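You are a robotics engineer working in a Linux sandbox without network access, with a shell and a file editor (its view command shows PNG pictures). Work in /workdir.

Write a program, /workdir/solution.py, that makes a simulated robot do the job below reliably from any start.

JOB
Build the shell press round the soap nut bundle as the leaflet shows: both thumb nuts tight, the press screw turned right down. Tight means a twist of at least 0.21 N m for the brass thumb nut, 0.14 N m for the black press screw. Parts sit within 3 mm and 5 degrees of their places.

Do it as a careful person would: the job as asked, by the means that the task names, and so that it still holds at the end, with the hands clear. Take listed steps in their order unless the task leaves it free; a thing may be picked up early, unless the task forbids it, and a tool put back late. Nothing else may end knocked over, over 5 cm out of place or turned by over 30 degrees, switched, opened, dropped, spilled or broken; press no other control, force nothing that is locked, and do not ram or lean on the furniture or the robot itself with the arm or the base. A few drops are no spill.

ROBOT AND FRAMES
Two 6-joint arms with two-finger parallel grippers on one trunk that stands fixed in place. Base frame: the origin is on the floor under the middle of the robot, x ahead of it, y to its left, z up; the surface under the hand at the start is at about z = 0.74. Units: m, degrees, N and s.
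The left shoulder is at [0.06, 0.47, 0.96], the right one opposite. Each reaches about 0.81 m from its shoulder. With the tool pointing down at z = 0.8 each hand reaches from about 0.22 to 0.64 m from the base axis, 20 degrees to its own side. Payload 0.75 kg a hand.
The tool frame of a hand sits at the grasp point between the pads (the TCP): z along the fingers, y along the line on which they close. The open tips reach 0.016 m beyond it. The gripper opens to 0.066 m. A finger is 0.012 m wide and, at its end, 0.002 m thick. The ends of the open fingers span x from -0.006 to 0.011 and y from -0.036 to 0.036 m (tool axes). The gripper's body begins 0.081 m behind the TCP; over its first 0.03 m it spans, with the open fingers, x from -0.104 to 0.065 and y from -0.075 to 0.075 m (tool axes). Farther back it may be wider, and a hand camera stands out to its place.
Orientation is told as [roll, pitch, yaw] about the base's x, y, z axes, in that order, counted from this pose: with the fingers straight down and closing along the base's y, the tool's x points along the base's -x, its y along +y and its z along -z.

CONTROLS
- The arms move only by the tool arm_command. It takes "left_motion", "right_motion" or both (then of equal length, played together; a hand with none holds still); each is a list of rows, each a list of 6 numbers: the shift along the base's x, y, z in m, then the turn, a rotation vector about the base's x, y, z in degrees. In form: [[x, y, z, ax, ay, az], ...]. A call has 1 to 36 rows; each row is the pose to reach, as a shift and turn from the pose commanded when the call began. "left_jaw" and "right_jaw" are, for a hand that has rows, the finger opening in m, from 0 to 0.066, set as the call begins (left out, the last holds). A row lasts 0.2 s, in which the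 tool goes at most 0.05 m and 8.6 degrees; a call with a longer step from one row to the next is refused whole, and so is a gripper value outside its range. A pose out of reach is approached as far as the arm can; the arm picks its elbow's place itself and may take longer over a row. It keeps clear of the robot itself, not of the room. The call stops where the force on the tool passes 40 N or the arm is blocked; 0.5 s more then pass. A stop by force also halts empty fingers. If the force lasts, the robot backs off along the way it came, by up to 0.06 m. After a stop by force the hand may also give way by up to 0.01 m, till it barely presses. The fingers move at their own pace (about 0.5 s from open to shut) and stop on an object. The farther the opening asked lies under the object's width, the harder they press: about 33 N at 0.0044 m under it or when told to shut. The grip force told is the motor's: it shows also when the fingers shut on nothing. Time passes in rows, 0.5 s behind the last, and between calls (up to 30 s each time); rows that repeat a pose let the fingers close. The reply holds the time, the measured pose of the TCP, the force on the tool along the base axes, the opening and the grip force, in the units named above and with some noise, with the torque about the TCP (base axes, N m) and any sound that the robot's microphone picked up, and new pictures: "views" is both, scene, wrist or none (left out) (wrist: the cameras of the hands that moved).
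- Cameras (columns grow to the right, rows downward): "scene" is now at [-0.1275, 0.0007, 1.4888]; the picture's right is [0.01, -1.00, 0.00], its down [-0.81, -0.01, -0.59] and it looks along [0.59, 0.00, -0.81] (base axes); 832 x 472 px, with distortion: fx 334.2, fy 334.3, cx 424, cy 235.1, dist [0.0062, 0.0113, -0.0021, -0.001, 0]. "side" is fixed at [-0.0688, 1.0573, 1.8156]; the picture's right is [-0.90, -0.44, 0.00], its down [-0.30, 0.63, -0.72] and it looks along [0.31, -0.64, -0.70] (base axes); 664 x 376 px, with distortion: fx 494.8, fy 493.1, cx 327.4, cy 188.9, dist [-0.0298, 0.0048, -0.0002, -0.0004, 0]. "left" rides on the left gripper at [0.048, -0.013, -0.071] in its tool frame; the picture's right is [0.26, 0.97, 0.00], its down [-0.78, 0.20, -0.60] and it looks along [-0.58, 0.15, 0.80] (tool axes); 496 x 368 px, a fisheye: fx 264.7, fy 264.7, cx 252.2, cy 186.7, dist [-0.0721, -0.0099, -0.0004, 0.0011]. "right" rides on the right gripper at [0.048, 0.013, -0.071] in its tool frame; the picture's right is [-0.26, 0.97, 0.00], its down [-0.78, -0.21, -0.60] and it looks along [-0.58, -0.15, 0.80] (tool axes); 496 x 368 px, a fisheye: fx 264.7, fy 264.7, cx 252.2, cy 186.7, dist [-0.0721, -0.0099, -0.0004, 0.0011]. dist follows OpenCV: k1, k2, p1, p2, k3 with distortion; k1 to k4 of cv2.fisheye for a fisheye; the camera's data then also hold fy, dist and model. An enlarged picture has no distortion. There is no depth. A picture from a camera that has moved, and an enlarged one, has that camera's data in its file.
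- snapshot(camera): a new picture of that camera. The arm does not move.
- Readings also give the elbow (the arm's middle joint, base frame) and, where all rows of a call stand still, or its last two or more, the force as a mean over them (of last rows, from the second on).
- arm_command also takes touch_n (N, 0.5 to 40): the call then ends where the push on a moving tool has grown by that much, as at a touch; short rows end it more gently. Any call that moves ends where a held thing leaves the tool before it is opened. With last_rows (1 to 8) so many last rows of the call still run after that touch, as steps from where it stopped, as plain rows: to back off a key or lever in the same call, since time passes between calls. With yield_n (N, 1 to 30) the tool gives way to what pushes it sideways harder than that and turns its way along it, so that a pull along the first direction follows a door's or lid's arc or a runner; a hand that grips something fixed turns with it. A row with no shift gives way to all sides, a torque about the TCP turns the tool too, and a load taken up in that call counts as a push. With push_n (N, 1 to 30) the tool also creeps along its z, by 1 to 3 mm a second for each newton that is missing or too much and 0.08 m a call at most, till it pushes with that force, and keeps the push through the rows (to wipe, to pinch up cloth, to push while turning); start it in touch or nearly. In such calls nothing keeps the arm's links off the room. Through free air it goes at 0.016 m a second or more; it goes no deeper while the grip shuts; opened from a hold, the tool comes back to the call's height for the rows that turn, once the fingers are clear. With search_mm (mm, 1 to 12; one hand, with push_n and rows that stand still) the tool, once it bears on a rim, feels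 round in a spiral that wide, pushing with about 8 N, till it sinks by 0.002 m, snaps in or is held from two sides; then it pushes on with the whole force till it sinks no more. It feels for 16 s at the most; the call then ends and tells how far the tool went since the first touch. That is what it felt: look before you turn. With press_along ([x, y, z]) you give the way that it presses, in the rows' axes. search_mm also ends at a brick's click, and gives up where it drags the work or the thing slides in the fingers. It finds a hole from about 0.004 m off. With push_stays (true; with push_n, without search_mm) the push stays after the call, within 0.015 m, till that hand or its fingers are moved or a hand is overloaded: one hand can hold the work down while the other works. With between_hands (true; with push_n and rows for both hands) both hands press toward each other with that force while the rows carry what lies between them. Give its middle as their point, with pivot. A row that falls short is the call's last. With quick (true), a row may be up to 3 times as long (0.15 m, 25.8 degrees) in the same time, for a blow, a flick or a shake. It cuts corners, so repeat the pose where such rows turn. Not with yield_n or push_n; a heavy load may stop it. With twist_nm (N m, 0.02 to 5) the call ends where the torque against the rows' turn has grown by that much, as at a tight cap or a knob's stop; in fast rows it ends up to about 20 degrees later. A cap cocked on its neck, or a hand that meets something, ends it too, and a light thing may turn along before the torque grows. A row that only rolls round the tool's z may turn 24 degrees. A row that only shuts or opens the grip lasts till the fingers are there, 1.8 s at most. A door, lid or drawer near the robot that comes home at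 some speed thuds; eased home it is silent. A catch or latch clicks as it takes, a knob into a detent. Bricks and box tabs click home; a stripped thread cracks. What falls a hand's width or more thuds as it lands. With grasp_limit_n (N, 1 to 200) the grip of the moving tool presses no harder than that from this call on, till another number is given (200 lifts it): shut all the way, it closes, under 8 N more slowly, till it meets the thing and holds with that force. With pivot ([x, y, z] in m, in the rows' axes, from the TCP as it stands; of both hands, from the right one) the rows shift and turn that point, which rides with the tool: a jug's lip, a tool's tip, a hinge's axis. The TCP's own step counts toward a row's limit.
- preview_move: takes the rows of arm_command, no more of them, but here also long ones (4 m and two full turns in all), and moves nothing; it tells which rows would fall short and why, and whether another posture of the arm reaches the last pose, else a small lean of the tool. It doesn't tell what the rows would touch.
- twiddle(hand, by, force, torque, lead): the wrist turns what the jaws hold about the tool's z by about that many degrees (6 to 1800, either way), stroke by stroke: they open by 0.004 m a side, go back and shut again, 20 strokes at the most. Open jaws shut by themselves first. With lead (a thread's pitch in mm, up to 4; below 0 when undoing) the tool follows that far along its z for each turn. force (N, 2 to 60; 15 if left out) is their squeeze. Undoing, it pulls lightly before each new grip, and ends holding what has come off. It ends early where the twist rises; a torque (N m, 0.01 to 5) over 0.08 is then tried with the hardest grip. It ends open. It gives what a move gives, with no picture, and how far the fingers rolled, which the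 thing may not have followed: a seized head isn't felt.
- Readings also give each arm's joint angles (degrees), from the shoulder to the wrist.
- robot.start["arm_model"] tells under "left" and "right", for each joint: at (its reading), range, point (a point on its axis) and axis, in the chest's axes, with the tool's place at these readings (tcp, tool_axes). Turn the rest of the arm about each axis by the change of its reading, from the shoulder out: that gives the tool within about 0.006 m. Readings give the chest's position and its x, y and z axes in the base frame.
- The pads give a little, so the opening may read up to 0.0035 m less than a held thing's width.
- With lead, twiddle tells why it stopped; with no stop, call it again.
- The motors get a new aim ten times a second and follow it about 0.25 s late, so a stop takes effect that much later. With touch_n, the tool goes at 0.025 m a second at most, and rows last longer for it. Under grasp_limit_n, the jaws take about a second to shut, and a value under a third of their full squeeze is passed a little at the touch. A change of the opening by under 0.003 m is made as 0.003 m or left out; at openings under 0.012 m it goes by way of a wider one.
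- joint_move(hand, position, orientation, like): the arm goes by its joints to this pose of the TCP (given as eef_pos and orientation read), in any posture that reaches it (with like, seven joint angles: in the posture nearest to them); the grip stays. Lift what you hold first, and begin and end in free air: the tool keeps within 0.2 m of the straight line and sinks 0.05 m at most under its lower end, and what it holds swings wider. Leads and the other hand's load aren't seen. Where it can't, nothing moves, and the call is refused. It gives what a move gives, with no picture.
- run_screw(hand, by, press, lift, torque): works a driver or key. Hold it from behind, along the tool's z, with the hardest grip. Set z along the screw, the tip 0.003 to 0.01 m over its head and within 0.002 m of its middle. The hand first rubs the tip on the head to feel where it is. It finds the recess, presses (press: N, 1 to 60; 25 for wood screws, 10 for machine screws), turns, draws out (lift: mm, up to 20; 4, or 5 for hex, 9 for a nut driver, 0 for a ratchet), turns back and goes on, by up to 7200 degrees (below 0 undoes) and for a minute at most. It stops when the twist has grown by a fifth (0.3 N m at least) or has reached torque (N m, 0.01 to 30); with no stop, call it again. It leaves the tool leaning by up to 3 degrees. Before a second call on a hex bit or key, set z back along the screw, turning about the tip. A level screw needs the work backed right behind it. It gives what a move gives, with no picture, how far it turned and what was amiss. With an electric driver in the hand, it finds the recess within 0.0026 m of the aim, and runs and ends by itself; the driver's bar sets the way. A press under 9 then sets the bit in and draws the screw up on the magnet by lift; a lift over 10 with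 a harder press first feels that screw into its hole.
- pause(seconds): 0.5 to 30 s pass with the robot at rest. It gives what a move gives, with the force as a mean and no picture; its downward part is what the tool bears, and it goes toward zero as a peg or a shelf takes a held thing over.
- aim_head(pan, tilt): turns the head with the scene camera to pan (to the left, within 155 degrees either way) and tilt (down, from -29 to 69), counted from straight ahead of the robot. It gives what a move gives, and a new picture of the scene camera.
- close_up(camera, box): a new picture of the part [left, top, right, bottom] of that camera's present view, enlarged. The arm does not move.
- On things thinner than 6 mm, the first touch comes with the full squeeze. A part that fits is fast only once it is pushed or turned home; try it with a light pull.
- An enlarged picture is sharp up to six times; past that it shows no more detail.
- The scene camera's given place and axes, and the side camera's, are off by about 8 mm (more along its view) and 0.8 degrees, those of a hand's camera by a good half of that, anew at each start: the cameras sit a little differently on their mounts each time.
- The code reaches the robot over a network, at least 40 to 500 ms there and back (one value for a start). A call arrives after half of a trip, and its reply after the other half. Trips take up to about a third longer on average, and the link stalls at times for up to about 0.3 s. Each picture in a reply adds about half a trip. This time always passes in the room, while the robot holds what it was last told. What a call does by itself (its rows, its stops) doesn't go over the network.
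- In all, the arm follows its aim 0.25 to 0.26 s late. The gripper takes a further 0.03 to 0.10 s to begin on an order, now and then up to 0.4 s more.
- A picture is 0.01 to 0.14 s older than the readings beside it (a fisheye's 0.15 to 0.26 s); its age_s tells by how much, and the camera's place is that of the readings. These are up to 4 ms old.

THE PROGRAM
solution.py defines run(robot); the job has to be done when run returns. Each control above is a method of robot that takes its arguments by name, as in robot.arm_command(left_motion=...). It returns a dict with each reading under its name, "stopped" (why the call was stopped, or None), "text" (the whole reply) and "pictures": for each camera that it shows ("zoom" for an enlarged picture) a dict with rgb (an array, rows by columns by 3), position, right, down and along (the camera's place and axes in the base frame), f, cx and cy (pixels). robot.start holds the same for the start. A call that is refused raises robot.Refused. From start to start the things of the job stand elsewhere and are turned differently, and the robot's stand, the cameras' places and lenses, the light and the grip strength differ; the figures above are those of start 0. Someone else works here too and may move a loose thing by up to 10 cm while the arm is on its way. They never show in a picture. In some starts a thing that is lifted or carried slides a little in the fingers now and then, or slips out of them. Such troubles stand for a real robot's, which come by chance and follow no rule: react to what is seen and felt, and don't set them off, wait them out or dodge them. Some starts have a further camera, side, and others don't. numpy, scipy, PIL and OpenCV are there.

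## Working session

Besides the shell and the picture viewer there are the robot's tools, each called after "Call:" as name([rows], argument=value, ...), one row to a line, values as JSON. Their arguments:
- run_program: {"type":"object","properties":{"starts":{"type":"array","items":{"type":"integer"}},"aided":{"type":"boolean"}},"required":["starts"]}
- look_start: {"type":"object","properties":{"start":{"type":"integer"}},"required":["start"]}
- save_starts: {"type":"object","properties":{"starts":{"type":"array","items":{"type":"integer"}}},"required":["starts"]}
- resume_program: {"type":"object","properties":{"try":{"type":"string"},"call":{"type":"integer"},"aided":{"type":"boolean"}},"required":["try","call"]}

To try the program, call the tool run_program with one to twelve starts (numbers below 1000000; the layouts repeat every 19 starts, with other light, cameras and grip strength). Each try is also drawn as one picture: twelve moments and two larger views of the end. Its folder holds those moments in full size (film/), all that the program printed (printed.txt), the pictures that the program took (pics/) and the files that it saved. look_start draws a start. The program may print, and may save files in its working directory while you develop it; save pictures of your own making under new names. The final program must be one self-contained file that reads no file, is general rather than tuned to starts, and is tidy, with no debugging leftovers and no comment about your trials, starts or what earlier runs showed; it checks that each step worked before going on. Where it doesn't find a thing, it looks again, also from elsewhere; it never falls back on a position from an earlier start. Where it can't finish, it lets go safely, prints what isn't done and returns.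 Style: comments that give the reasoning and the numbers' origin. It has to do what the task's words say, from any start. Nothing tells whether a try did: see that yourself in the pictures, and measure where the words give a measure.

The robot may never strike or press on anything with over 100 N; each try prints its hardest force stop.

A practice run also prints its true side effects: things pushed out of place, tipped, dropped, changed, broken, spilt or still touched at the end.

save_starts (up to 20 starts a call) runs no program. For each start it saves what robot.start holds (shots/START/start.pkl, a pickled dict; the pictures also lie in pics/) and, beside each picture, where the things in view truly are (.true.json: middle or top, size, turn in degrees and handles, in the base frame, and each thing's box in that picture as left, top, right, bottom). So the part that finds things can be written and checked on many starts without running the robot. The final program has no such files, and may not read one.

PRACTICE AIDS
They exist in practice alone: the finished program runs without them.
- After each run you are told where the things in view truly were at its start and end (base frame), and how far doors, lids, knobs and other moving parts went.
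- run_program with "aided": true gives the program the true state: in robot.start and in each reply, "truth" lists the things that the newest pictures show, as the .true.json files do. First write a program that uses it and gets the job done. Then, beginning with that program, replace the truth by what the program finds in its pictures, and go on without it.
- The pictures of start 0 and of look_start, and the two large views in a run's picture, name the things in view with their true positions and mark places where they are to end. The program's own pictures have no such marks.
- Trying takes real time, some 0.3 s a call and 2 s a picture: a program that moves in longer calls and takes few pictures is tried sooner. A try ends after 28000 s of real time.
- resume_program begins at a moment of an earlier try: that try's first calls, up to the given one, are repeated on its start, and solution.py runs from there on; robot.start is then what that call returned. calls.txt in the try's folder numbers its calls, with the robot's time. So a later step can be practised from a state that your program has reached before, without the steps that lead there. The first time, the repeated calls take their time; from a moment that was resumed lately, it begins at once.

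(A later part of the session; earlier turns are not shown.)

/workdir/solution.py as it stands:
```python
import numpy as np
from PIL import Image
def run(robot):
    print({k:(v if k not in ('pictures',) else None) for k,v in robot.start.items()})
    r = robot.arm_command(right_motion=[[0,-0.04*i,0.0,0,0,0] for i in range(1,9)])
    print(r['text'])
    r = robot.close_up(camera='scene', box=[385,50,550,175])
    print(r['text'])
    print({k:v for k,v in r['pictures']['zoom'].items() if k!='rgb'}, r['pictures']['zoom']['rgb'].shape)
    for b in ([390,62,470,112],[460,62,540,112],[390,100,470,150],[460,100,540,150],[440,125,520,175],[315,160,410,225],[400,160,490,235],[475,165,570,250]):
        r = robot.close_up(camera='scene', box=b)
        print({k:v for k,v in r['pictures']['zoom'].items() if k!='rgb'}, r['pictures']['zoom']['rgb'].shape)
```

```bash
cd /workdir; ls -R runs | head -60; cat runs/002_start0/printed.txt | head -40 | cut -c1-6000; cat runs/002_start0/calls.txt
```

```text
runs:
002_start0

runs/002_start0:
calls.txt
film
film.png
pics
printed.txt
solution.py

runs/002_start0/film:
00_0s.png
01_0s.png
02_0s.png
03_5s.png
04_5s.png
05_5s.png
06_5s.png
07_5s.png
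08_5s.png
09_8s.png
10_8s.png
11_8s.png

runs/002_start0/pics:
000_left.json
000_left.png
000_right.json
000_right.png
000_scene.json
000_scene.png
000_side.json
000_side.png
002_zoom.json
002_zoom.png
003_zoom.json
003_zoom.png
004_zoom.json
004_zoom.png
005_zoom.json
005_zoom.png
006_zoom.json
006_zoom.png
007_zoom.json
007_zoom.png
009_zoom.json
009_zoom.png
010_zoom.json
010_zoom.png
011_zoom.json
011_zoom.png
{'stopped': None, 'text': 't: 0.0\nleft_eef_pos: [0.3317, 0.7089, 0.9975]\nleft_orientation: [-1.0, 1.3, 0.2]\nleft_ft_force: [-0.5, -0.2, -0.6]\nleft_wrist_torque: [0.0, 0.0, 0.02]\nleft_opening: 0.0661\nleft_grip_force: 0.1\nleft_joint angles: [-41.2, 2.7, 0.0, 98.8, -0.2, 80.2, -41.1]\nleft_elbow: [0.1148, 0.5182, 1.2569]\nright_eef_pos: [0.3245, -0.1385, 0.9954]\nright_orientation: [-0.7, 0.4, 0.2]\nright_ft_force: [-0.4, -0.5, 0.3]\nright_wrist_torque: [-0.01, -0.03, -0.01]\nright_opening: 0.0661\nright_grip_force: 0.0\nright_joint angles: [51.4, 13.9, 0.0, 84.1, -0.1, 82.8, 51.2]\nright_elbow: [0.1411, -0.3679, 1.237]\nchest position: [-0.0001, 0.0002, 0.96]\nchest axes: [[1.0, 0.0, 0.0], [0.0, 1.0, 0.0], [0.0, 0.0, 1.0]]\nhead pan, tilt: [0.5, 53.8]', 't': 0.0, 'left_eef_pos': [0.3317, 0.7089, 0.9975], 'left_orientation': [-1.0, 1.3, 0.2], 'left_ft_force': [-0.5, -0.2, -0.6], 'left_wrist_torque': [0.0, 0.0, 0.02], 'left_opening': 0.0661, 'left_grip_force': 0.1, 'left_joint angles': [-41.2, 2.7, 0.0, 98.8, -0.2, 80.2, -41.1], 'left_elbow': [0.1148, 0.5182, 1.2569], 'right_eef_pos': [0.3245, -0.1385, 0.9954], 'right_orientation': [-0.7, 0.4, 0.2], 'right_ft_force': [-0.4, -0.5, 0.3], 'right_wrist_torque': [-0.01, -0.03, -0.01], 'right_opening': 0.0661, 'right_grip_force': 0.0, 'right_joint angles': [51.4, 13.9, 0.0, 84.1, -0.1, 82.8, 51.2], 'right_elbow':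 [0.1411, -0.3679, 1.237], 'chest position': [-0.0001, 0.0002, 0.96], 'chest axes': [[1.0, 0.0, 0.0], [0.0, 1.0, 0.0], [0.0, 0.0, 1.0]], 'head pan, tilt': [0.5, 53.8], 'truth': [{'name': 'red press frame', 'centre': [0.507, -0.031, 0.823], 'size': [0.176, 0.104, 0.15], 'yaw': -78.0, 'tilt': 0, 'foot_top_z': [0.748, 0.898]}, {'name': 'drip cup', 'centre': [0.596, 0.12, 0.77], 'size': [0.059, 0.059, 0.044], 'yaw': -92.0, 'tilt': 0, 'foot_top_z': [0.748, 0.792]}, {'name': 'black sieve plate', 'centre': [0.599, 0.269, 0.756], 'size': [0.059, 0.059, 0.016], 'yaw': 139.0, 'tilt': 0, 'foot_top_z': [0.748, 0.764]}, {'name': 'press basket', 'centre': [0.506, 0.124, 0.772], 'size': [0.048, 0.048, 0.048], 'yaw': -92.0, 'tilt': 0, 'foot_top_z': [0.748, 0.796]}, {'name': 'brown soap nut bundle', 'centre': [0.525, 0.282, 0.76], 'size': [0.04, 0.04, 0.03], 'yaw': 97.0, 'tilt': 35, 'foot_top_z': [0.735, 0.785]}, {'name': 'wooden ram', 'centre': [0.499, 0.196, 0.763], 'size': [0.042, 0.042, 0.03], 'yaw': 120.0, 'tilt': 0, 'foot_top_z': [0.748, 0.778]}, {'name': 'red press bridge', 'centre': [0.44, -0.286, 0.761], 'size': [0.164, 0.03, 0.014], 'yaw': 76.0, 'tilt': 9, 'foot_top_z': [0.741, 0.782]}, {'name': 'brass thumb nut', 'centre': [0.544, -0.175, 0.755], 'size': [0.028, 0.028, 0.014], 'yaw': -169.0, 'tilt': 0, 'foot_top_z': [0.748, 0.762]}, {'name': 'brass thumb nut', 'centre': [0.517, -0.289, 0.755], 'size': [0.028, 0.028, 0.014], 'yaw': 112.0, 'tilt': 0, 'foot_top_z': [0.748, 0.762]}, {'name': 'black press screw', 'centre': [0.591, -0.23, 0.773], 'size': [0.046, 0.046, 0.05], 'yaw': -92.0, 'tilt': 0, 'foot_top_z': [0.748, 0.798]}, {'name': 'teal t-shirt', 'centre': [0.511, 0.543, 0.772], 'corners': [[0.411, 0.472, 0.744], [0.46, 0.442, 0.744], [0.628, 0.59, 0.748], [0.545, 0.642, 0.742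]], 'top_z': 0.851, 'own_corners': [[0.515, 0.464, 0.741], [0.507, 0.536, 0.741], [0.609, 0.592, 0.741], [0.434, 0.488, 0.741]], 'lies_open': 0.2, 'neck': [0.534, 0.627, 0.745]}, {'name': 'teal parts board', 'centre': [0.519, -0.027, 0.755], 'size': [0.6, 0.29, 0.03], 'yaw': -92.0, 'tilt': 0, 'foot_top_z': [0.74, 0.77]}], 'pictures': None, 'arm_model': {'left': {'at': [-41.24, 2.68, 0.0, 98.81, -0.15, 80.18, -41.08], 'range': [[-175.0, 175.0], [-104.0, 70.0], [0.0, 0.0], [2.0, 178.0], [-175.0, 175.0], [-105.0, 126.0], [-175.0, 175.0]], 'point': [[0.06, 0.47, -0.048], [0.06, 0.47, 0.0], [0.06, 0.47, 0.0], [0.1153, 0.5184, 0.2969], [0.2626, 0.6477, 0.2571], [0.3363, 0.7123, 0.2372], [0.3339, 0.7105, 0.1325]], 'axis': [[0.0, 0.0, -1.0], [-0.6592, 0.7519, 0.0], [0.0, 0.0, 0.0], [-0.6592, 0.7519, 0.0], [-0.7369, -0.646, 0.1991], [-0.6588, 0.7523, 0.0026], [0.0236, 0.0172, 0.9996]], 'slides': [False, False, False, False, False, False, False], 'tcp': [0.3317, 0.7088, 0.0375], 'tool_axes': [[-0.9997, -0.003, 0.0228], [-0.0034, 0.9998, -0.0171], [-0.0228, -0.0172, -0.9996]]}, 'right': {'at': [51.43, 13.94, 0.0, 84.1, -0.05, 82.81, 51.18], 'range': [[-175.0, 175.0], [-104.0, 70.0], [0.0, 0.0], [2.0, 178.0], [-175.0, 175.0], [-105.0, 126.0], [-175.0, 175.0]], 'point': [[0.06, -0.47, -0.0481], [0.06, -0.47, 0.0], [0.06, -0.47, 0.0], [0.1411, -0.3683, 0.2768], [0.2645, -0.2135, 0.2488], [0.3263, -0.136, 0.2348], [0.3254, -0.1373, 0.1301]], 'axis': [[0.0, 0.0, 1.0], [-0.7819, 0.6234, 0.0], [0.0, 0.0, 0.0], [-0.7819, 0.6234, 0.0], [0.6173, 0.7742, -0.1399], [-0.782, 0.6233, -0.0009], [-0.0085, -0.0122, -0.9999]], 'slides': [False, False, False, False, False, False, False], 'tcp': [0.3246, -0.1385, 0.0351], 'tool_axes': [[-1.0, -0.0038, 0.0078], [-0.0039, 0.9999, -0.0122], [-0.0077, -0.0122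, -0.9999]]}}}
t: 2.4
left_eef_pos: [0.3316, 0.7089, 0.9975]
left_orientation: [-1.0, 1.3, 0.2]
left_ft_force: [1.7, -0.4, 0.6]
left_wrist_torque: [0.05, 0.12, -0.01]
left_opening: 0.0661
left_grip_force: 0.1
left_joint angles: [-41.3, 2.7, 0.0, 98.8, -0.1, 80.2, -41.1]
left_elbow: [0.1148, 0.5182, 1.2569]
right_eef_pos: [0.3244, -0.4582, 0.9991]
right_orientation: [0.1, 0.8, 0.2]
right_ft_force: [3.8, 0.5, 1.6]
right_wrist_torque: [0.03, -0.08, -0.02]
right_opening: 0.0661
right_grip_force: 0.0
right_joint angles: [2.4, -16.0, 0.0, 118.7, 0.2, 78.1, 2.2]
right_elbow: [0.0349, -0.4709, 1.265]
right joints allow a turn about the tool's z of: [170.0, -170.0]
chest position: [-0.0001, 0.0002, 0.96]
chest axes: [[1.0, 0.0, 0.0], [0.0, 1.0, 0.0], [0.0, 0.0, 1.0]]
head pan, tilt: [0.5, 53.8]
3.82 times; it has an f, cx and cy of its own
{'position': array([-1.2750e-01,  7.0000e-04,  1.4888e+00]), 'right': array([ 0.008, -1.   ,  0.   ]), 'down': array([-0.8066, -0.0064, -0.5911]), 'along': array([ 0.591 ,  0.0047, -0.8066]), 'f': 1276.2, 'cx': 249.9, 'cy': 702.1, 'age_s': 0.049} (474, 832, 3)
{'position': array([-1.2750e-01,  7.0000e-04,  1.4888e+00]), 'right': array([ 0.008, -1.   ,  0.   ]), 'down': array([-0.8066, -0.0064, -0.5911]), 'along': array([ 0.591 ,  0.0047, -0.8066]), 'f': 3196.8, 'cx': 358.5, 'cy': 1646.0, 'age_s': 0.052} (474, 832, 3)
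{'position': array([-1.2750e-01,  7.0000e-04,  1.4888e+00]), 'right': array([ 0.008, -1.   ,  0.   ]), 'down': array([-0.8066, -0.0064, -0.5911]), 'along': array([ 0.591 ,  0.0047, -0.8066]), 'f': 3191.6, 'cx': -307.9, 'cy': 1643.3, 'age_s': 0.036} (474, 832, 3)
{'position': array([-1.2750e-01,  7.0000e-04,  1.4888e+00]), 'right': array([ 0.008, -1.   ,  0.   ]), 'down': array([-0.8066, -0.0064, -0.5911]), 'along': array([ 0.591 ,  0.0047, -0.8066]), 'f': 3186.5, 'cx': 358.2, 'cy': 1282.5, 'age_s': 0.043} (474, 832, 3)
{'position': array([-1.2750e-01,  7.0000e-04,  1.4888e+00]), 'right': array([ 0.008, -1.   ,  0.   ]), 'down': array([-0.8066, -0.0064, -0.5911]), 'along': array([ 0.591 ,  0.0047, -0.8066]), 'f': 3181.4, 'cx': -306.7, 'cy': 1280.4, 'age_s': 0.027} (474, 832, 3)
{'position': array([-1.2750e-01,  7.0000e-04,  1.4888e+00]), 'right': array([ 0.008, -1.   ,  0.   ]), 'down': array([-0.8066, -0.0064, -0.5911]), 'along': array([ 0.591 ,  0.0047, -0.8066]), 'f': 3176.2, 'cx': -115.9, 'cy': 1043.0, 'age_s': 0.054} (474, 832, 3)
{'position': array([-1.2750e-01,  7.0000e-04,  1.4888e+00]), 'right': array([ 0.008, -1.   ,  0.   ]), 'down': array([-0.8066, -0.0064, -0.5911]), 'along': array([ 0.591 ,  0.0047, -0.8066]), 'f': 2439.0, 'cx': 863.7, 'cy': 546.6, 'age_s': 0.024} (474, 832, 3)
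{'position': array([-1.2750e-01,  7.0000e-04,  1.4888e+00]), 'right': array([ 0.008, -1.   ,  0.   ]), 'down': array([-0.8066, -0.0064, -0.5911]), 'along': array([ 0.591 ,  0.0047, -0.8066]), 'f': 2115.2, 'cx': 282.8, 'cy': 474.0, 'age_s': 0.038} (474, 832, 3)
{'position': array([-1.2750e-01,  7.0000e-04,  1.4888e+00]), 'right': array([ 0.008, -1.   ,  0.   ]), 'down': array([-0.8066, -0.0064, -0.5911]), 'along': array([ 0.591 ,  0.0047, -0.8066]), 'f': 1863.8, 'cx': -133.2, 'cy': 390.0, 'age_s': 0.048} (474, 832, 3)
1 2.4 s arm_command
2 2.7 s close_up
3 3.3 s close_up
4 3.8 s close_up
5 4.4 s close_up
6 4.9 s close_up
7 5.5 s close_up
8 6.1 s close_up
9 6.6 s close_up
10 7.2 s close_up
```

View /workdir/runs/002_start0/pics/002_zoom.png

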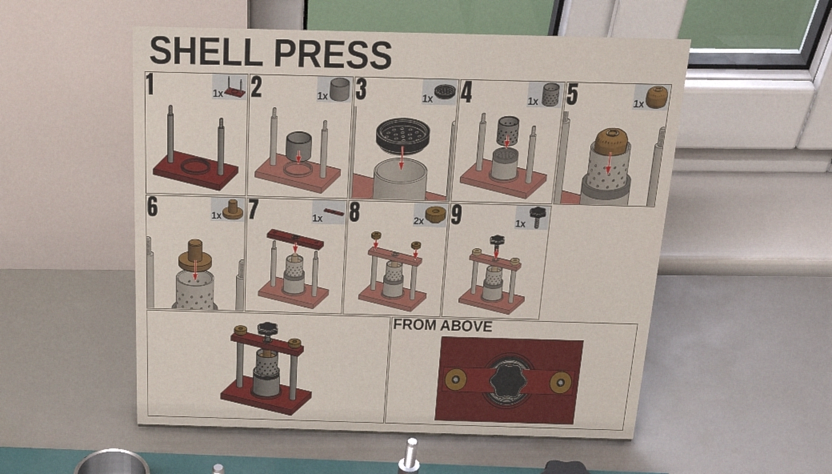

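View /workdir/runs/002_start0/pics/003_zoom.png

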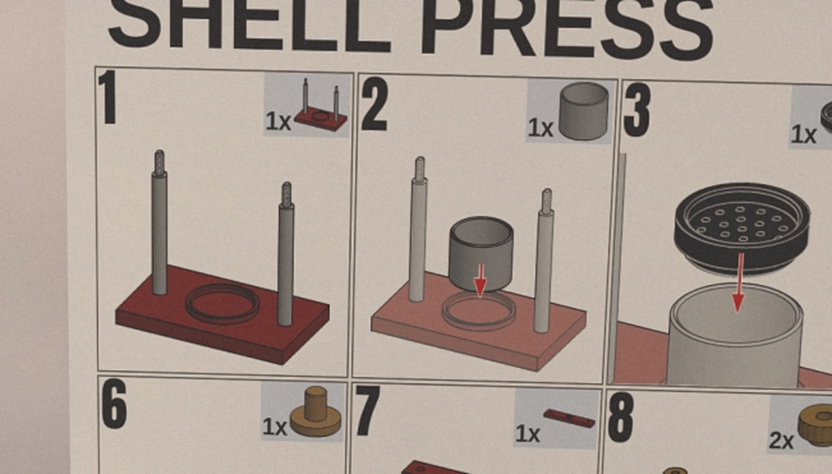

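View /workdir/runs/002_start0/pics/004_zoom.png

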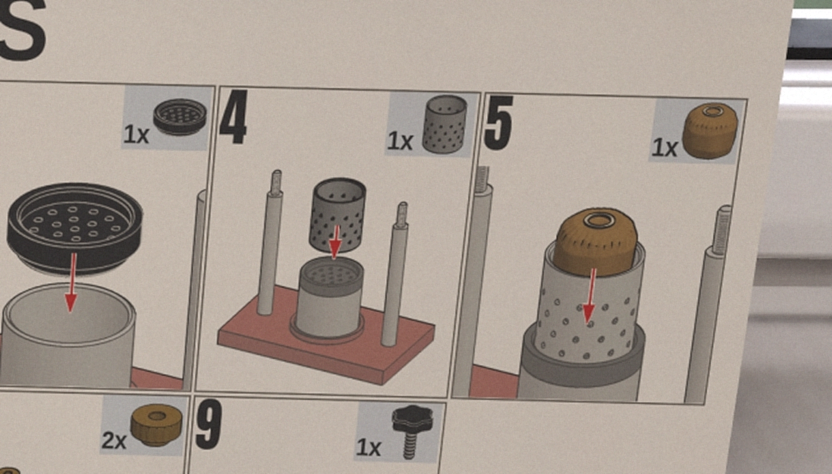

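View /workdir/runs/002_start0/pics/005_zoom.png

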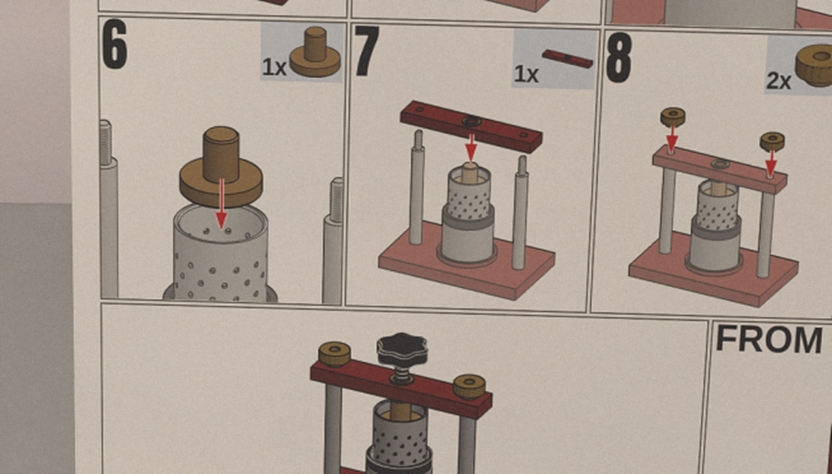

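View /workdir/runs/002_start0/pics/006_zoom.png

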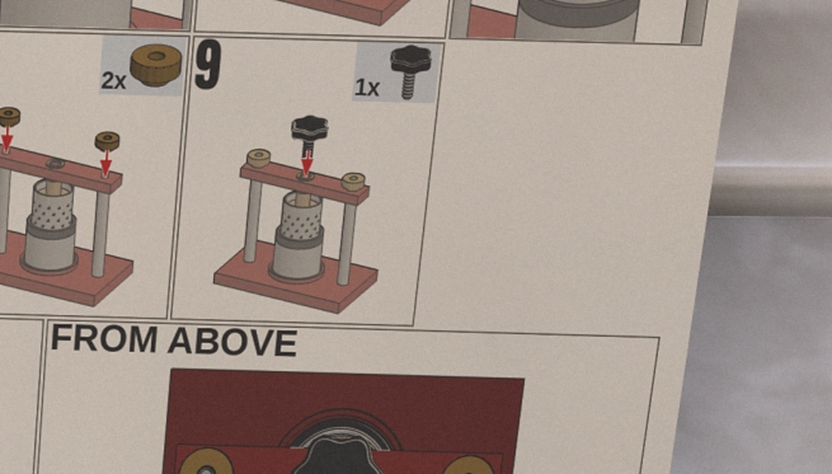

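View /workdir/runs/002_start0/pics/007_zoom.png

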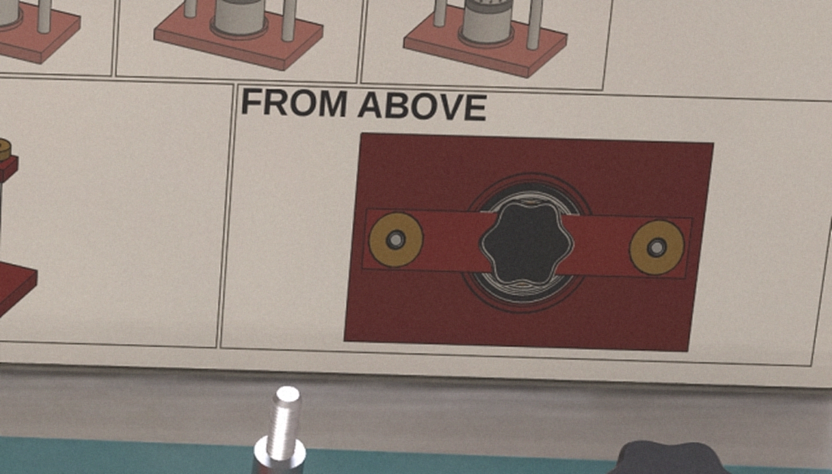

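View /workdir/runs/002_start0/pics/009_zoom.png

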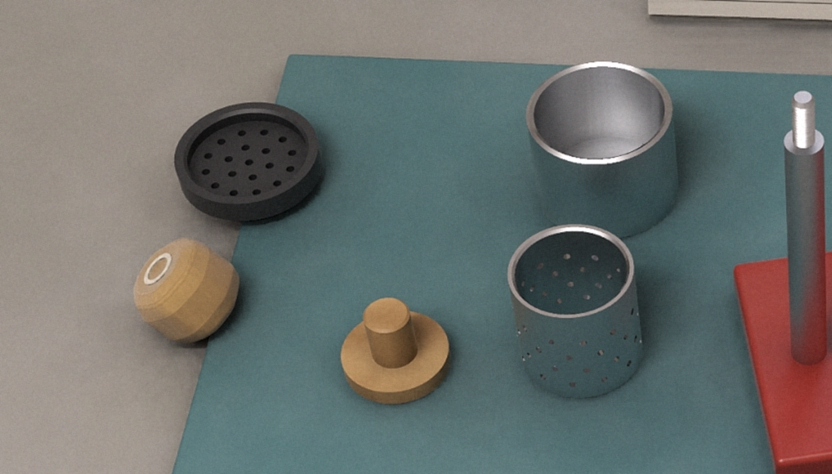

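View /workdir/runs/002_start0/pics/010_zoom.png

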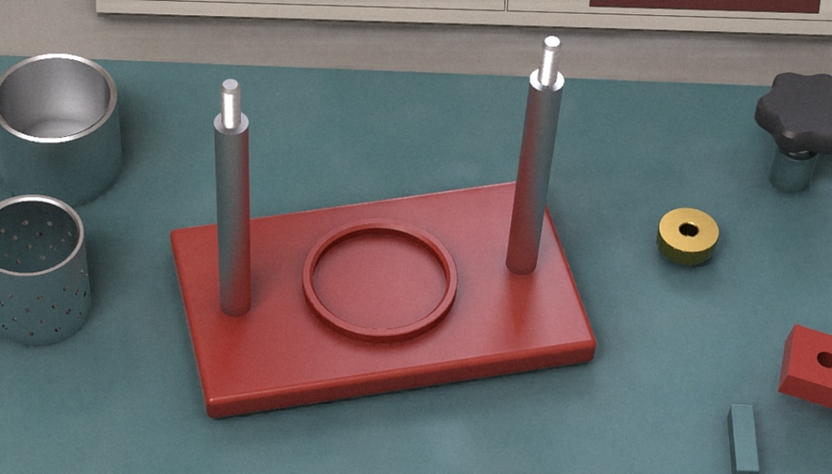

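View /workdir/runs/002_start0/pics/011_zoom.png

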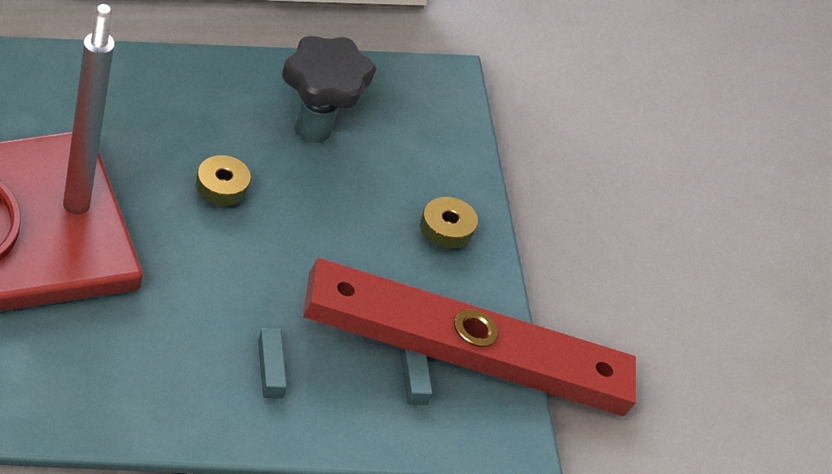

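View /workdir/runs/002_start0/film.png

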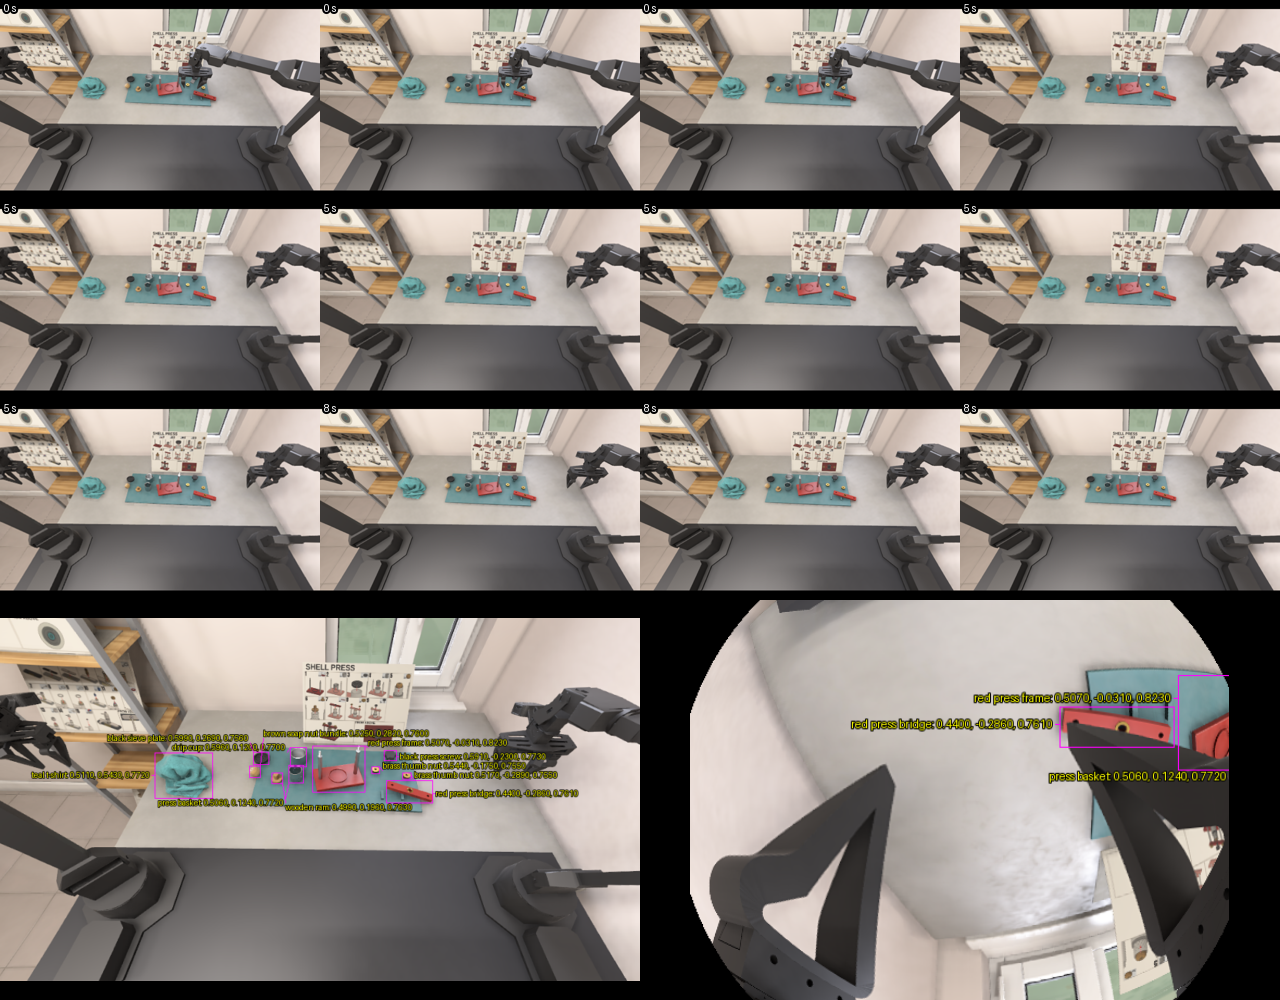

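```bash
cd /workdir; mkdir -p tmp; python3 - <<'EOF'
import json,pickle,numpy as np,cv2
ims=[]
for s in range(19):
    st=pickle.load(open(f'shots/{s}/start.pkl','rb'))
    p=st['pictures']['scene']
    print(s,list(st['pictures']),p['rgb'].shape,p['position'],round(p['f']),st['head pan, tilt'],st['left_eef_pos'],st['right_eef_pos'],st['left_orientation'],st['right_orientation'],st['chest position'], st['pictures']['left']['rgb'].shape, st['pictures']['left']['f'])
    im=cv2.resize(p['rgb'],(416,236),interpolation=cv2.INTER_AREA)
    ims.append(im)
ims.append(ims[0]*0)
M=np.vstack([np.hstack(ims[i*4:i*4+4]) for i in range(5)])
cv2.imwrite('tmp/m.png',M[...,::-1])
EOF
```

```text
0 ['scene', 'right', 'left', 'side'] (472, 832, 3) [-1.2750e-01  7.0000e-04  1.4888e+00] 334 [0.5, 53.8] [0.3317, 0.7089, 0.9975] [0.3245, -0.1385, 0.9954] [-1.0, 1.3, 0.2] [-0.7, 0.4, 0.2] [-0.0001, 0.0002, 0.96] (368, 496, 3) 264.7
1 ['scene', 'right', 'left', 'side'] (472, 832, 3) [-1.1130e-01  1.1000e-03  1.5155e+00] 307 [0.7, 36.4] [0.3643, 0.2044, 1.0443] [0.3428, -0.0802, 0.9701] [0.6, 0.6, -0.1] [-0.8, 0.6, 0.3] [-0.0001, -0.0001, 0.96] (368, 496, 3) 264.7
2 ['scene', 'right', 'left', 'side'] (472, 832, 3) [-0.1263  0.0113  1.491 ] 310 [8.0, 52.1] [0.332, 0.1193, 1.0326] [0.3291, -0.1261, 0.996] [0.8, 0.6, -0.2] [-0.7, 0.6, 0.2] [0.0, 0.0001, 0.9601] (368, 496, 3) 264.7
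3 ['scene', 'right', 'left', 'side'] (472, 832, 3) [-0.1171 -0.0203  1.5077] 396 [-12.7, 41.1] [0.2733, 0.0945, 1.0887] [0.3533, -0.2217, 1.0706] [0.7, 0.4, -0.1] [-0.5, 0.8, 0.2] [0.0, -0.0, 0.9601] (368, 496, 3) 264.7
4 ['scene', 'right', 'left', 'side'] (472, 832, 3) [-0.123   0.0126  1.4957] 367 [8.5, 48.9] [0.3421, 0.0868, 1.0036] [0.3586, -0.2135, 1.0477] [0.7, 0.5, -0.2] [-0.6, 0.6, 0.2] [-0.0002, -0.0, 0.9601] (368, 496, 3) 264.7
5 ['scene', 'right', 'left', 'side'] (472, 832, 3) [-0.1213 -0.0128  1.4983] 352 [-8.5, 47.1] [0.3222, 0.1454, 1.0586] [0.3375, -0.1016, 1.0039] [0.7, 0.5, -0.2] [-0.7, 0.5, 0.2] [-0.0001, -0.0, 0.96] (368, 496, 3) 264.7
6 ['scene', 'right', 'left', 'side'] (472, 832, 3) [-0.1222 -0.0157  1.4977] 394 [-10.4, 47.6] [0.3364, 0.1069, 1.0288] [0.3097, -0.17, 1.0713] [0.7, 0.5, -0.2] [-0.7, 0.5, 0.1] [-0.0001, 0.0001, 0.9599] (368, 496, 3) 264.7
7 ['scene', 'right', 'left', 'side'] (472, 832, 3) [-0.1354  0.0222  1.4836] 301 [17.3, 57.6] [0.4179, 0.2706, 1.0067] [0.3949, -0.132, 0.9702] [0.4, 0.6, -0.1] [-0.8, 0.6, 0.2] [-0.0, -0.0002, 0.9599] (368, 496, 3) 264.7
8 ['scene', 'right', 'left', 'side'] (472, 832, 3) [-0.1161  0.0164  1.5082] 297 [10.3, 40.9] [0.3193, 0.151, 1.0364] [0.2582, -0.1298, 1.0967] [0.7, 0.5, -0.2] [-0.7, 0.3, 0.2] [0.0001, 0.0002, 0.96] (368, 496, 3) 264.7
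9 ['scene', 'right', 'left', 'side'] (472, 832, 3) [-0.1235  0.013   1.4951] 356 [8.8, 49.3] [0.318, 0.1539, 1.0689] [0.3789, -0.1733, 0.97] [0.7, 0.6, -0.1] [-0.6, 0.6, 0.1] [0.0, -0.0001, 0.9601] (368, 496, 3) 264.7
10 ['scene', 'right', 'left', 'side'] (472, 832, 3) [-0.1293  0.0207  1.4897] 327 [14.9, 53.1] [0.2793, 0.0739, 1.0557] [0.3486, -0.2289, 1.0238] [0.8, 0.4, -0.2] [-0.4, 0.5, 0.2] [-0.0002, -0.0, 0.96] (368, 496, 3) 264.7
11 ['scene', 'right', 'left', 'side'] (472, 832, 3) [-0.1262  0.0279  1.4966] 288 [19.1, 48.3] [0.3293, 0.7118, 1.0052] [0.3232, -0.1422, 1.0366] [-1.1, 1.2, 0.1] [-0.5, 0.5, 0.3] [0.0001, -0.0001, 0.9602] (368, 496, 3) 264.7
12 ['scene', 'right', 'left', 'side'] (472, 832, 3) [-0.1393 -0.0307  1.4829] 351 [-24.3, 58.1] [0.3493, 0.045, 1.0066] [0.3477, -0.2318, 1.0422] [0.9, 0.6, -0.2] [-0.5, 0.5, 0.0] [0.0001, 0.0001, 0.9602] (368, 496, 3) 264.7
13 ['scene', 'right', 'left', 'side'] (472, 832, 3) [-0.1249  0.0289  1.4989] 342 [19.4, 46.8] [0.3223, 0.1442, 1.0464] [0.3417, -0.0842, 0.9701] [0.6, 0.6, -0.2] [-0.8, 0.6, 0.3] [0.0, -0.0001, 0.96] (368, 496, 3) 264.7
14 ['scene', 'right', 'left', 'side'] (472, 832, 3) [-0.1157  0.0198  1.5105] 300 [12.3, 39.4] [0.3218, 0.1454, 1.001] [0.3103, -0.1687, 1.0582] [0.8, 0.5, -0.2] [-0.6, 0.6, 0.2] [0.0001, 0.0001, 0.96] (368, 496, 3) 264.7
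15 ['scene', 'right', 'left', 'side'] (472, 832, 3) [-0.1351 -0.0257  1.485 ] 294 [-19.7, 56.5] [0.3452, 0.0689, 0.9688] [0.413, -0.2963, 1.0341] [0.7, 0.6, -0.3] [-0.3, 0.8, 0.1] [0.0001, -0.0002, 0.9599] (368, 496, 3) 264.7
16 ['scene', 'right', 'left', 'side'] (472, 832, 3) [-0.115  -0.021   1.5124] 284 [-12.9, 38.3] [0.337, 0.1029, 1.0132] [0.2445, -0.661, 1.0622] [0.7, 0.5, -0.2] [0.9, 0.6, 1.1] [0.0001, 0.0, 0.9599] (368, 496, 3) 264.7
17 ['scene', 'right', 'left', 'side'] (472, 832, 3) [-0.1249  0.0072  1.4923] 381 [5.0, 51.2] [0.363, 0.2584, 1.0276] [0.2819, -0.0598, 1.0465] [0.6, 0.7, -0.1] [-0.8, 0.4, 0.2] [-0.0001, 0.0001, 0.9602] (368, 496, 3) 264.7
18 ['scene', 'right', 'left', 'side'] (472, 832, 3) [-1.256e-01  7.000e-04  1.491e+00] 365 [0.5, 52.2] [0.3827, 0.1647, 0.9698] [0.3214, -0.146, 1.033] [0.6, 0.7, -0.2] [-0.6, 0.5, 0.2] [0.0002, -0.0, 0.9601] (368, 496, 3) 264.7
```

View /workdir/tmp/m.png

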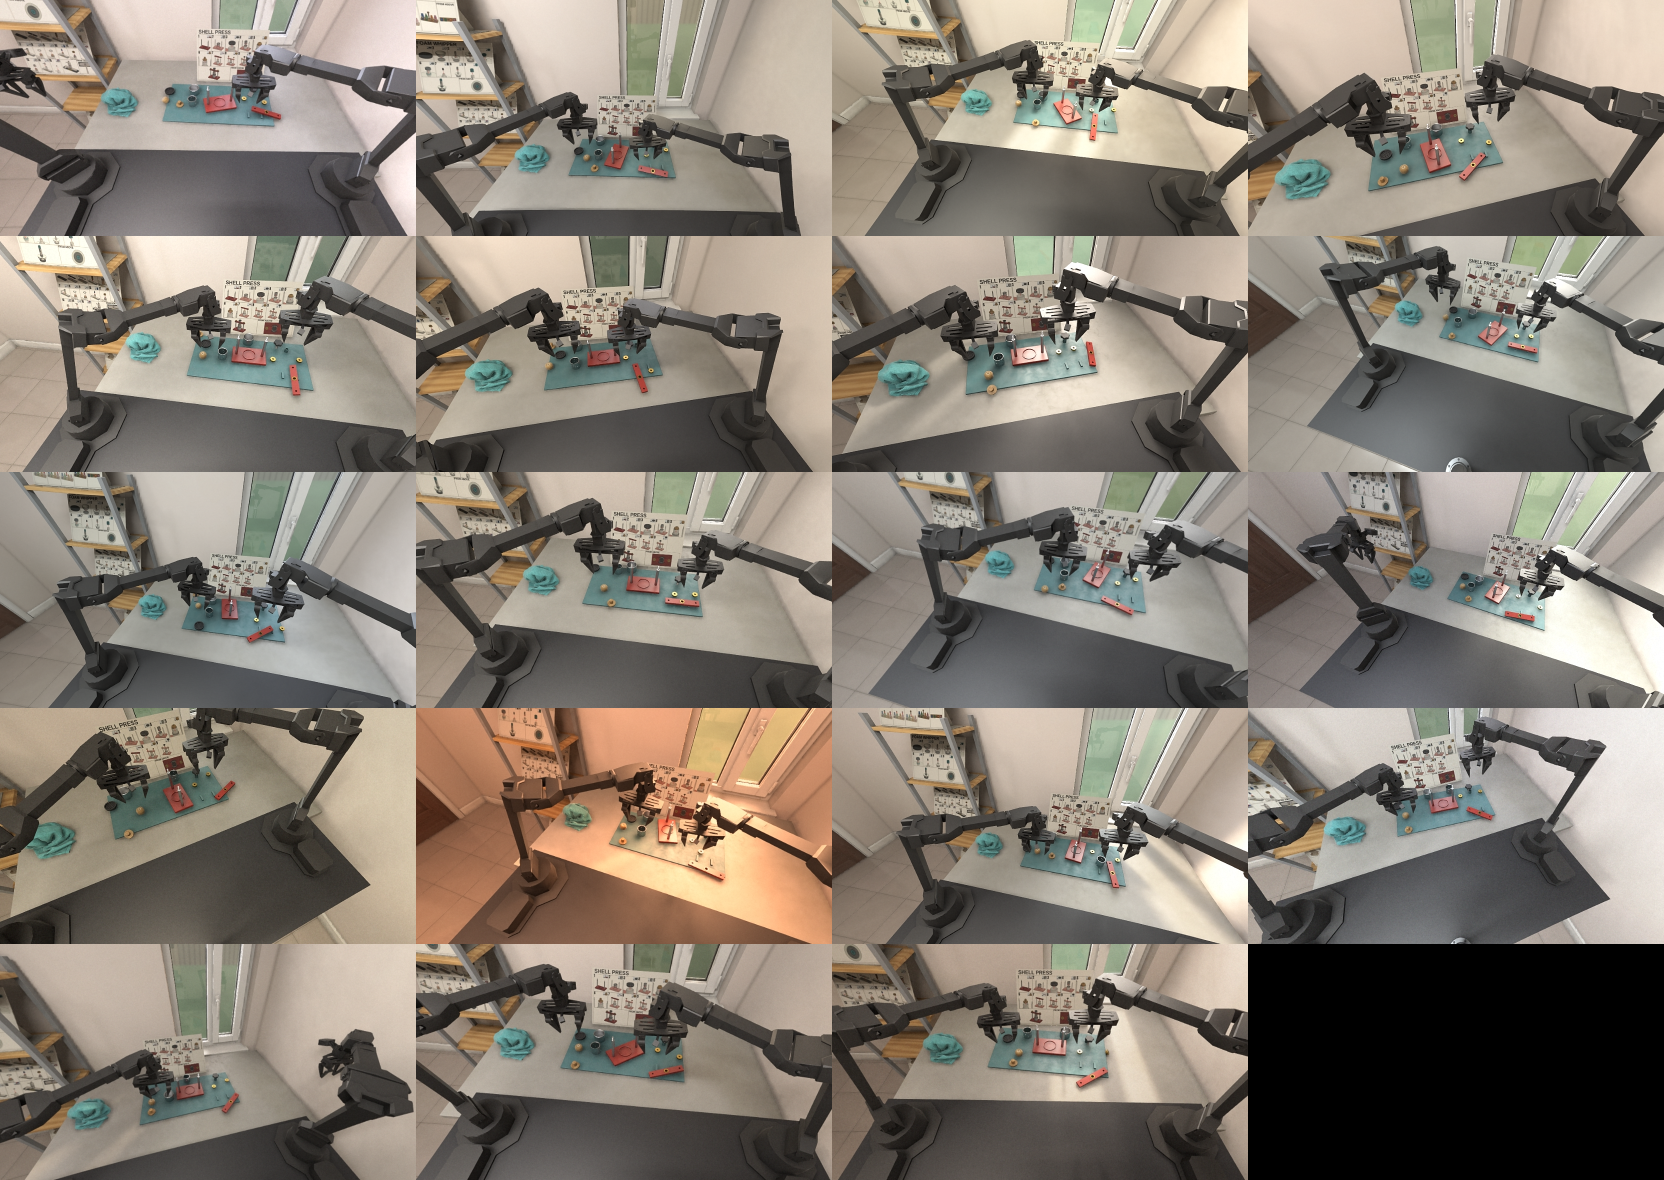

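```bash
cd /workdir; which gcc g++ cc clang tcc; python3 --version; mkdir -p src exp; cat > exp/base.py <<'EOF'
import numpy as np, pickle, time, os
from scipy.spatial.transform import Rotation as Rot
R0 = np.diag([-1., 1., -1.])
def rv(v): return Rot.from_rotvec(np.radians(v)).as_matrix()
def vr(R): return np.degrees(Rot.from_matrix(R).as_rotvec())
def rpy(o): return Rot.from_euler('xyz', o, degrees=True).as_matrix() @ R0
SH = {'left': np.array([.06,.47,.96]), 'right': np.array([.06,-.47,.96])}
def tool(az, lean=0., roll=0.):
    return rv([0,0,az]) @ rv([0,-lean,0]) @ rv([0,0,roll]) @ R0
def azim(h,p): 
    d=np.array(p)-SH[h]; return np.degrees(np.arctan2(d[1],d[0]))
class Dev:
    def __init__(s, robot):
        s.r=robot; s.last=robot.start; s.log=[]; s.n=0
    def call(s, name, tag='', **k):
        t=time.time()
        r=getattr(s.r,name)(**k); s.n+=1
        if 'left_eef_pos' in r: s.last=r
        s.log.append(dict(n=s.n,name=name,tag=tag,args=k,reply=r,real=time.time()-t))
        return r
    def pose(s,h):
        return np.array(s.last[h+'_eef_pos']), rpy(s.last[h+'_orientation'])
    def step(s,h,d,w=(0,0,0),speed=1.,hold=0,tag='',**k):
        d=np.array(d,float); w=np.array(w,float)
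        n=int(max(1,np.ceil(np.linalg.norm(d)/(.045*speed)),np.ceil(np.linalg.norm(w)/(8*speed))))
        rows=[list(np.r_[d,w]*(i+1)/n) for i in range(n)]
        rows+= [rows[-1]]*hold
        return s.call('arm_command',tag=tag,**{h+'_motion':[[float(x) for x in r] for r in rows]},**k)
    def go(s,h,p,R=None,it=1,**k):
        for i in range(it):
            p0,Rm=s.pose(h)
            r=s.step(h,np.array(p)-p0,vr(R@Rm.T) if R is not None else (0,0,0),**k)
        return r
    def show(s,h,msg=''):
        l=s.last
        print(s.n,msg,'t',l['t'],l[h+'_eef_pos'],l[h+'_orientation'],'F',l[h+'_ft_force'],'T',l[h+'_wrist_torque'],'o',l[h+'_opening'],l[h+'_grip_force'],'q',l[h+'_joint angles'],l['stopped'] or '')
    def save(s):
        pickle.dump(dict(start=s.r.start,log=s.log),open('log.pkl','wb'))
EOF
cat > exp/e1.py <<'EOF'
def run(robot):
    D=Dev(robot); print(os.getcwd(), os.path.exists('/workdir/exp/base.py'))
    T={t['name']:t for t in robot.start['truth']}
    h='right'
    t0=time.time()
    D.go(h,[0.25,-0.5,1.05],tool(0)); D.show(h)
    D.call('aim_head',pan=0,tilt=48)
    D.call('close_up',camera='scene',box=[300,170,570,320])
    poses=[([0.40,-0.15,0.97],20,0),([0.42,-0.12,0.95],40,20),([0.42,-0.10,0.93],45,45,0),([0.45,-0.22,0.87],30,0),([0.45,-0.22,0.87],30,0,60),([0.45,-0.22,0.87],30,0,-60),([0.45,-0.22,0.87],30,20,-60),([0.45,-0.22,0.87],30,20,0)]
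    for P in poses:
        D.go(h,P[0],tool(*P[1:])); D.show(h,'go')
        D.go(h,P[0],tool(*P[1:])); D.show(h,'  2')
        D.go(h,P[0],tool(*P[1:])); D.show(h,'  3')
        D.call('snapshot',camera=h,tag='pose')
    D.go(h,[0.42,-0.2,0.9],tool(35),it=2)
    for ax in range(3):
        for sg in (1,-1):
            for i in range(8):
                d=np.zeros(3); d[ax]=sg*0.001
                D.step(h,d); D.show(h,f'ax{ax} {sg}')
    for j in (0.066,0.04,0.02,0.0):
        D.step(h,[0,0,0],hold=4,right_jaw=j); D.show(h)
        D.call('snapshot',camera=h,tag='jaw')
    r=D.call('close_up',camera=h,box=[150,100,350,250])
    print(r['text'],{k:v for k,v in r['pictures']['zoom'].items() if k!='rgb'},r['pictures']['zoom']['rgb'].shape)
    print(time.time()-t0,[ (l['name'],round(l['real'],2)) for l in D.log[:12]])
    D.save()
EOF
cat exp/base.py exp/e1.py > solution.py
```

```text
Python 3.13.15
which: no gcc in (/usr/local/sbin:/usr/local/bin:/usr/sbin:/usr/bin:/sbin:/bin)
which: no g++ in (/usr/local/sbin:/usr/local/bin:/usr/sbin:/usr/bin:/sbin:/bin)
which: no cc in (/usr/local/sbin:/usr/local/bin:/usr/sbin:/usr/bin:/sbin:/bin)
which: no clang in (/usr/local/sbin:/usr/local/bin:/usr/sbin:/usr/bin:/sbin:/bin)
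which: no tcc in (/usr/local/sbin:/usr/local/bin:/usr/sbin:/usr/bin:/sbin:/bin)
```

Call:
run_program(starts=[0], aided=true)

```text
start 0: the program ran to its end; ended at 111 s after 94 calls; force stops 0; side effects: none; picture: runs/003_start0/film.png
truly, at the start (base frame, m): red press frame middle [0.507, -0.031, 0.823], turned -78.0 degrees; drip cup middle [0.596, 0.12, 0.77], turned -92.0 degrees; black sieve plate middle [0.599, 0.269, 0.756], turned 139.0 degrees; press basket middle [0.506, 0.124, 0.772], turned -92.0 degrees; brown soap nut bundle middle [0.525, 0.282, 0.76], turned 97.0 degrees; wooden ram middle [0.499, 0.196, 0.763], turned 120.0 degrees; red press bridge middle [0.44, -0.286, 0.761], turned 76.0 degrees; brass thumb nut middle [0.544, -0.175, 0.755], turned -169.0 degrees; brass thumb nut middle [0.517, -0.289, 0.755], turned 112.0 degrees; black press screw middle [0.591, -0.23, 0.773], turned -92.0 degrees; teal t-shirt middle [0.511, 0.543, 0.772], its own corners (two of the hem, then the upper outer ends) [[0.515, 0.464, 0.741], [0.507, 0.536, 0.741], [0.609, 0.592, 0.741], [0.434, 0.488, 0.741]], the middle of its top edge [0.534, 0.627, 0.745], 20% lying open; teal parts board middle [0.519, -0.027, 0.755], turned -92.0 degrees
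truly, at the end (base frame, m): red press frame middle [0.507, -0.031, 0.823], turned -78.0 degrees; drip cup middle [0.596, 0.12, 0.77], turned -92.0 degrees; black sieve plate middle [0.599, 0.269, 0.756], turned 139.0 degrees; press basket middle [0.506, 0.124, 0.772], turned -92.0 degrees; brown soap nut bundle middle [0.525, 0.282, 0.76], turned 97.0 degrees; wooden ram middle [0.499, 0.196, 0.763], turned 120.0 degrees; red press bridge middle [0.44, -0.286, 0.761], turned 76.0 degrees; brass thumb nut middle [0.544, -0.175, 0.755], turned -169.0 degrees; brass thumb nut middle [0.517, -0.289, 0.755], turned 112.0 degrees; black press screw middle [0.591, -0.23, 0.773], turned -92.0 degrees; teal parts board middle [0.519, -0.027, 0.755], turned -92.0 degrees; teal t-shirt middle [0.511, 0.543, 0.772], its own corners (two of the hem, then the upper outer ends) [[0.515, 0.464, 0.741], [0.507, 0.536, 0.741], [0.609, 0.592, 0.741], [0.434, 0.488, 0.741]], the middle of its top edge [0.534, 0.627, 0.745], 20% lying open; shell press leaflet middle [0.796, -0.102, 0.873], turned -92.0 degrees
[0.05, -0.13, 0.02] o 0.0661 0.0 q [36.9, 24.0, 0.0, 88.2, 0.3, 69.3, 1.6] 
78 ax2 -1 t 92.4 [0.419, -0.1994, 0.8971] [0.2, 1.4, 35.1] F [1.1, 1.4, -1.2] T [-0.04, -0.02, 0.03] o 0.0661 0.1 q [36.9, 24.0, 0.0, 88.1, 0.3, 69.3, 1.6] 
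79 ax2 -1 t 93.5 [0.4193, -0.1992, 0.8974] [0.2, 1.2, 35.1] F [2.1, 1.7, -1.2] T [-0.1, 0.08, 0.01] o 0.0661 0.1 q [36.9, 24.0, 0.0, 88.1, 0.3, 69.2, 1.6] 
80 ax2 -1 t 94.5 [0.4195, -0.1991, 0.8976] [0.2, 1.2, 35.1] F [2.1, 1.9, -1.0] T [-0.08, 0.1, -0.04] o 0.0661 0.1 q [36.9, 24.0, 0.0, 88.1, 0.3, 69.2, 1.6] 
81 ax2 -1 t 95.6 [0.4203, -0.1982, 0.8978] [0.3, 0.8, 35.1] F [3.0, 2.0, -0.9] T [-0.06, 0.08, -0.01] o 0.0661 0.1 q [36.9, 23.9, 0.0, 88.1, 0.3, 68.8, 1.6] 
82 ax2 -1 t 96.7 [0.4204, -0.1982, 0.8974] [0.3, 0.7, 35.1] F [3.4, 2.1, 0.1] T [-0.06, 0.07, 0.0] o 0.0661 0.2 q [36.9, 23.9, 0.0, 88.2, 0.3, 68.7, 1.6] 
83 ax2 -1 t 97.8 [0.4205, -0.1984, 0.8973] [0.3, 0.7, 35.1] F [2.9, 3.0, -0.9] T [-0.05, 0.1, -0.02] o 0.0661 0.0 q [36.9, 23.9, 0.0, 88.3, 0.3, 68.5, 1.6] 
84 ax2 -1 t 98.8 [0.4207, -0.1983, 0.897] [0.3, 0.5, 35.1] F [3.1, 1.2, -1.2] T [-0.08, 0.09, 0.0] o 0.0661 0.0 q [36.9, 23.9, 0.0, 88.4, 0.3, 68.3, 1.6] 
85 ax2 -1 t 99.9 [0.421, -0.1981, 0.8969] [0.3, 0.4, 35.1] F [2.8, 3.3, 0.1] T [-0.09, 0.09, 0.0] o 0.0661 0.1 q [36.9, 23.9, 0.0, 88.4, 0.3, 68.2, 1.6] 
86  t 101.8 [0.4209, -0.1982, 0.8968] [0.3, 0.4, 35.1] F [2.1, 2.1, 0.5] T [-0.09, 0.09, 0.01] o 0.0661 0.0 q [36.9, 23.9, 0.0, 88.4, 0.3, 68.1, 1.6] 
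88  t 104.4 [0.4207, -0.1988, 0.897] [0.2, 0.6, 35.1] F [-0.7, -0.1, -0.3] T [0.13, -0.05, -0.02] o 0.04 0.0 q [36.9, 23.8, 0.0, 88.4, 0.2, 68.4, 1.6] 
90  t 107.0 [0.4206, -0.1987, 0.8971] [0.2, 0.6, 35.1] F [1.3, 0.7, 0.6] T [-0.08, 0.02, 0.0] o 0.0199 0.1 q [36.9, 23.8, 0.0, 88.4, 0.2, 68.4, 1.6] 
92  t 109.7 [0.4206, -0.1986, 0.8971] [0.3, 0.6, 35.1] F [0.7, 0.7, -1.0] T [-0.1, 0.0, 0.03] o 0.0 25.7 q [36.8, 23.8, 0.0, 88.5, 0.3, 68.3, 1.6] 
2.22 times; it has an f, cx and cy of its own {'position': array([ 0.3752, -0.2155,  0.9681]), 'right': array([-0.3471,  0.9378,  0.0022]), 'down': array([0.7591, 0.2796, 0.5878]), 'along': array([ 0.5506,  0.2058, -0.8091]), 'f': 587.0, 'cx': 254.1, 'cy': 278.8, 'age_s': 0.17} (496, 496, 3)
95.72799134254456 [('arm_command', 2.09), ('aim_head', 1.76), ('close_up', 0.96), ('arm_command', 2.11), ('arm_command', 0.8), ('arm_command', 0.77), ('snapshot', 1.01), ('arm_command', 1.62), ('arm_command', 0.9), ('arm_command', 0.95), ('snapshot', 0.88), ('arm_command', 1.51)]
```

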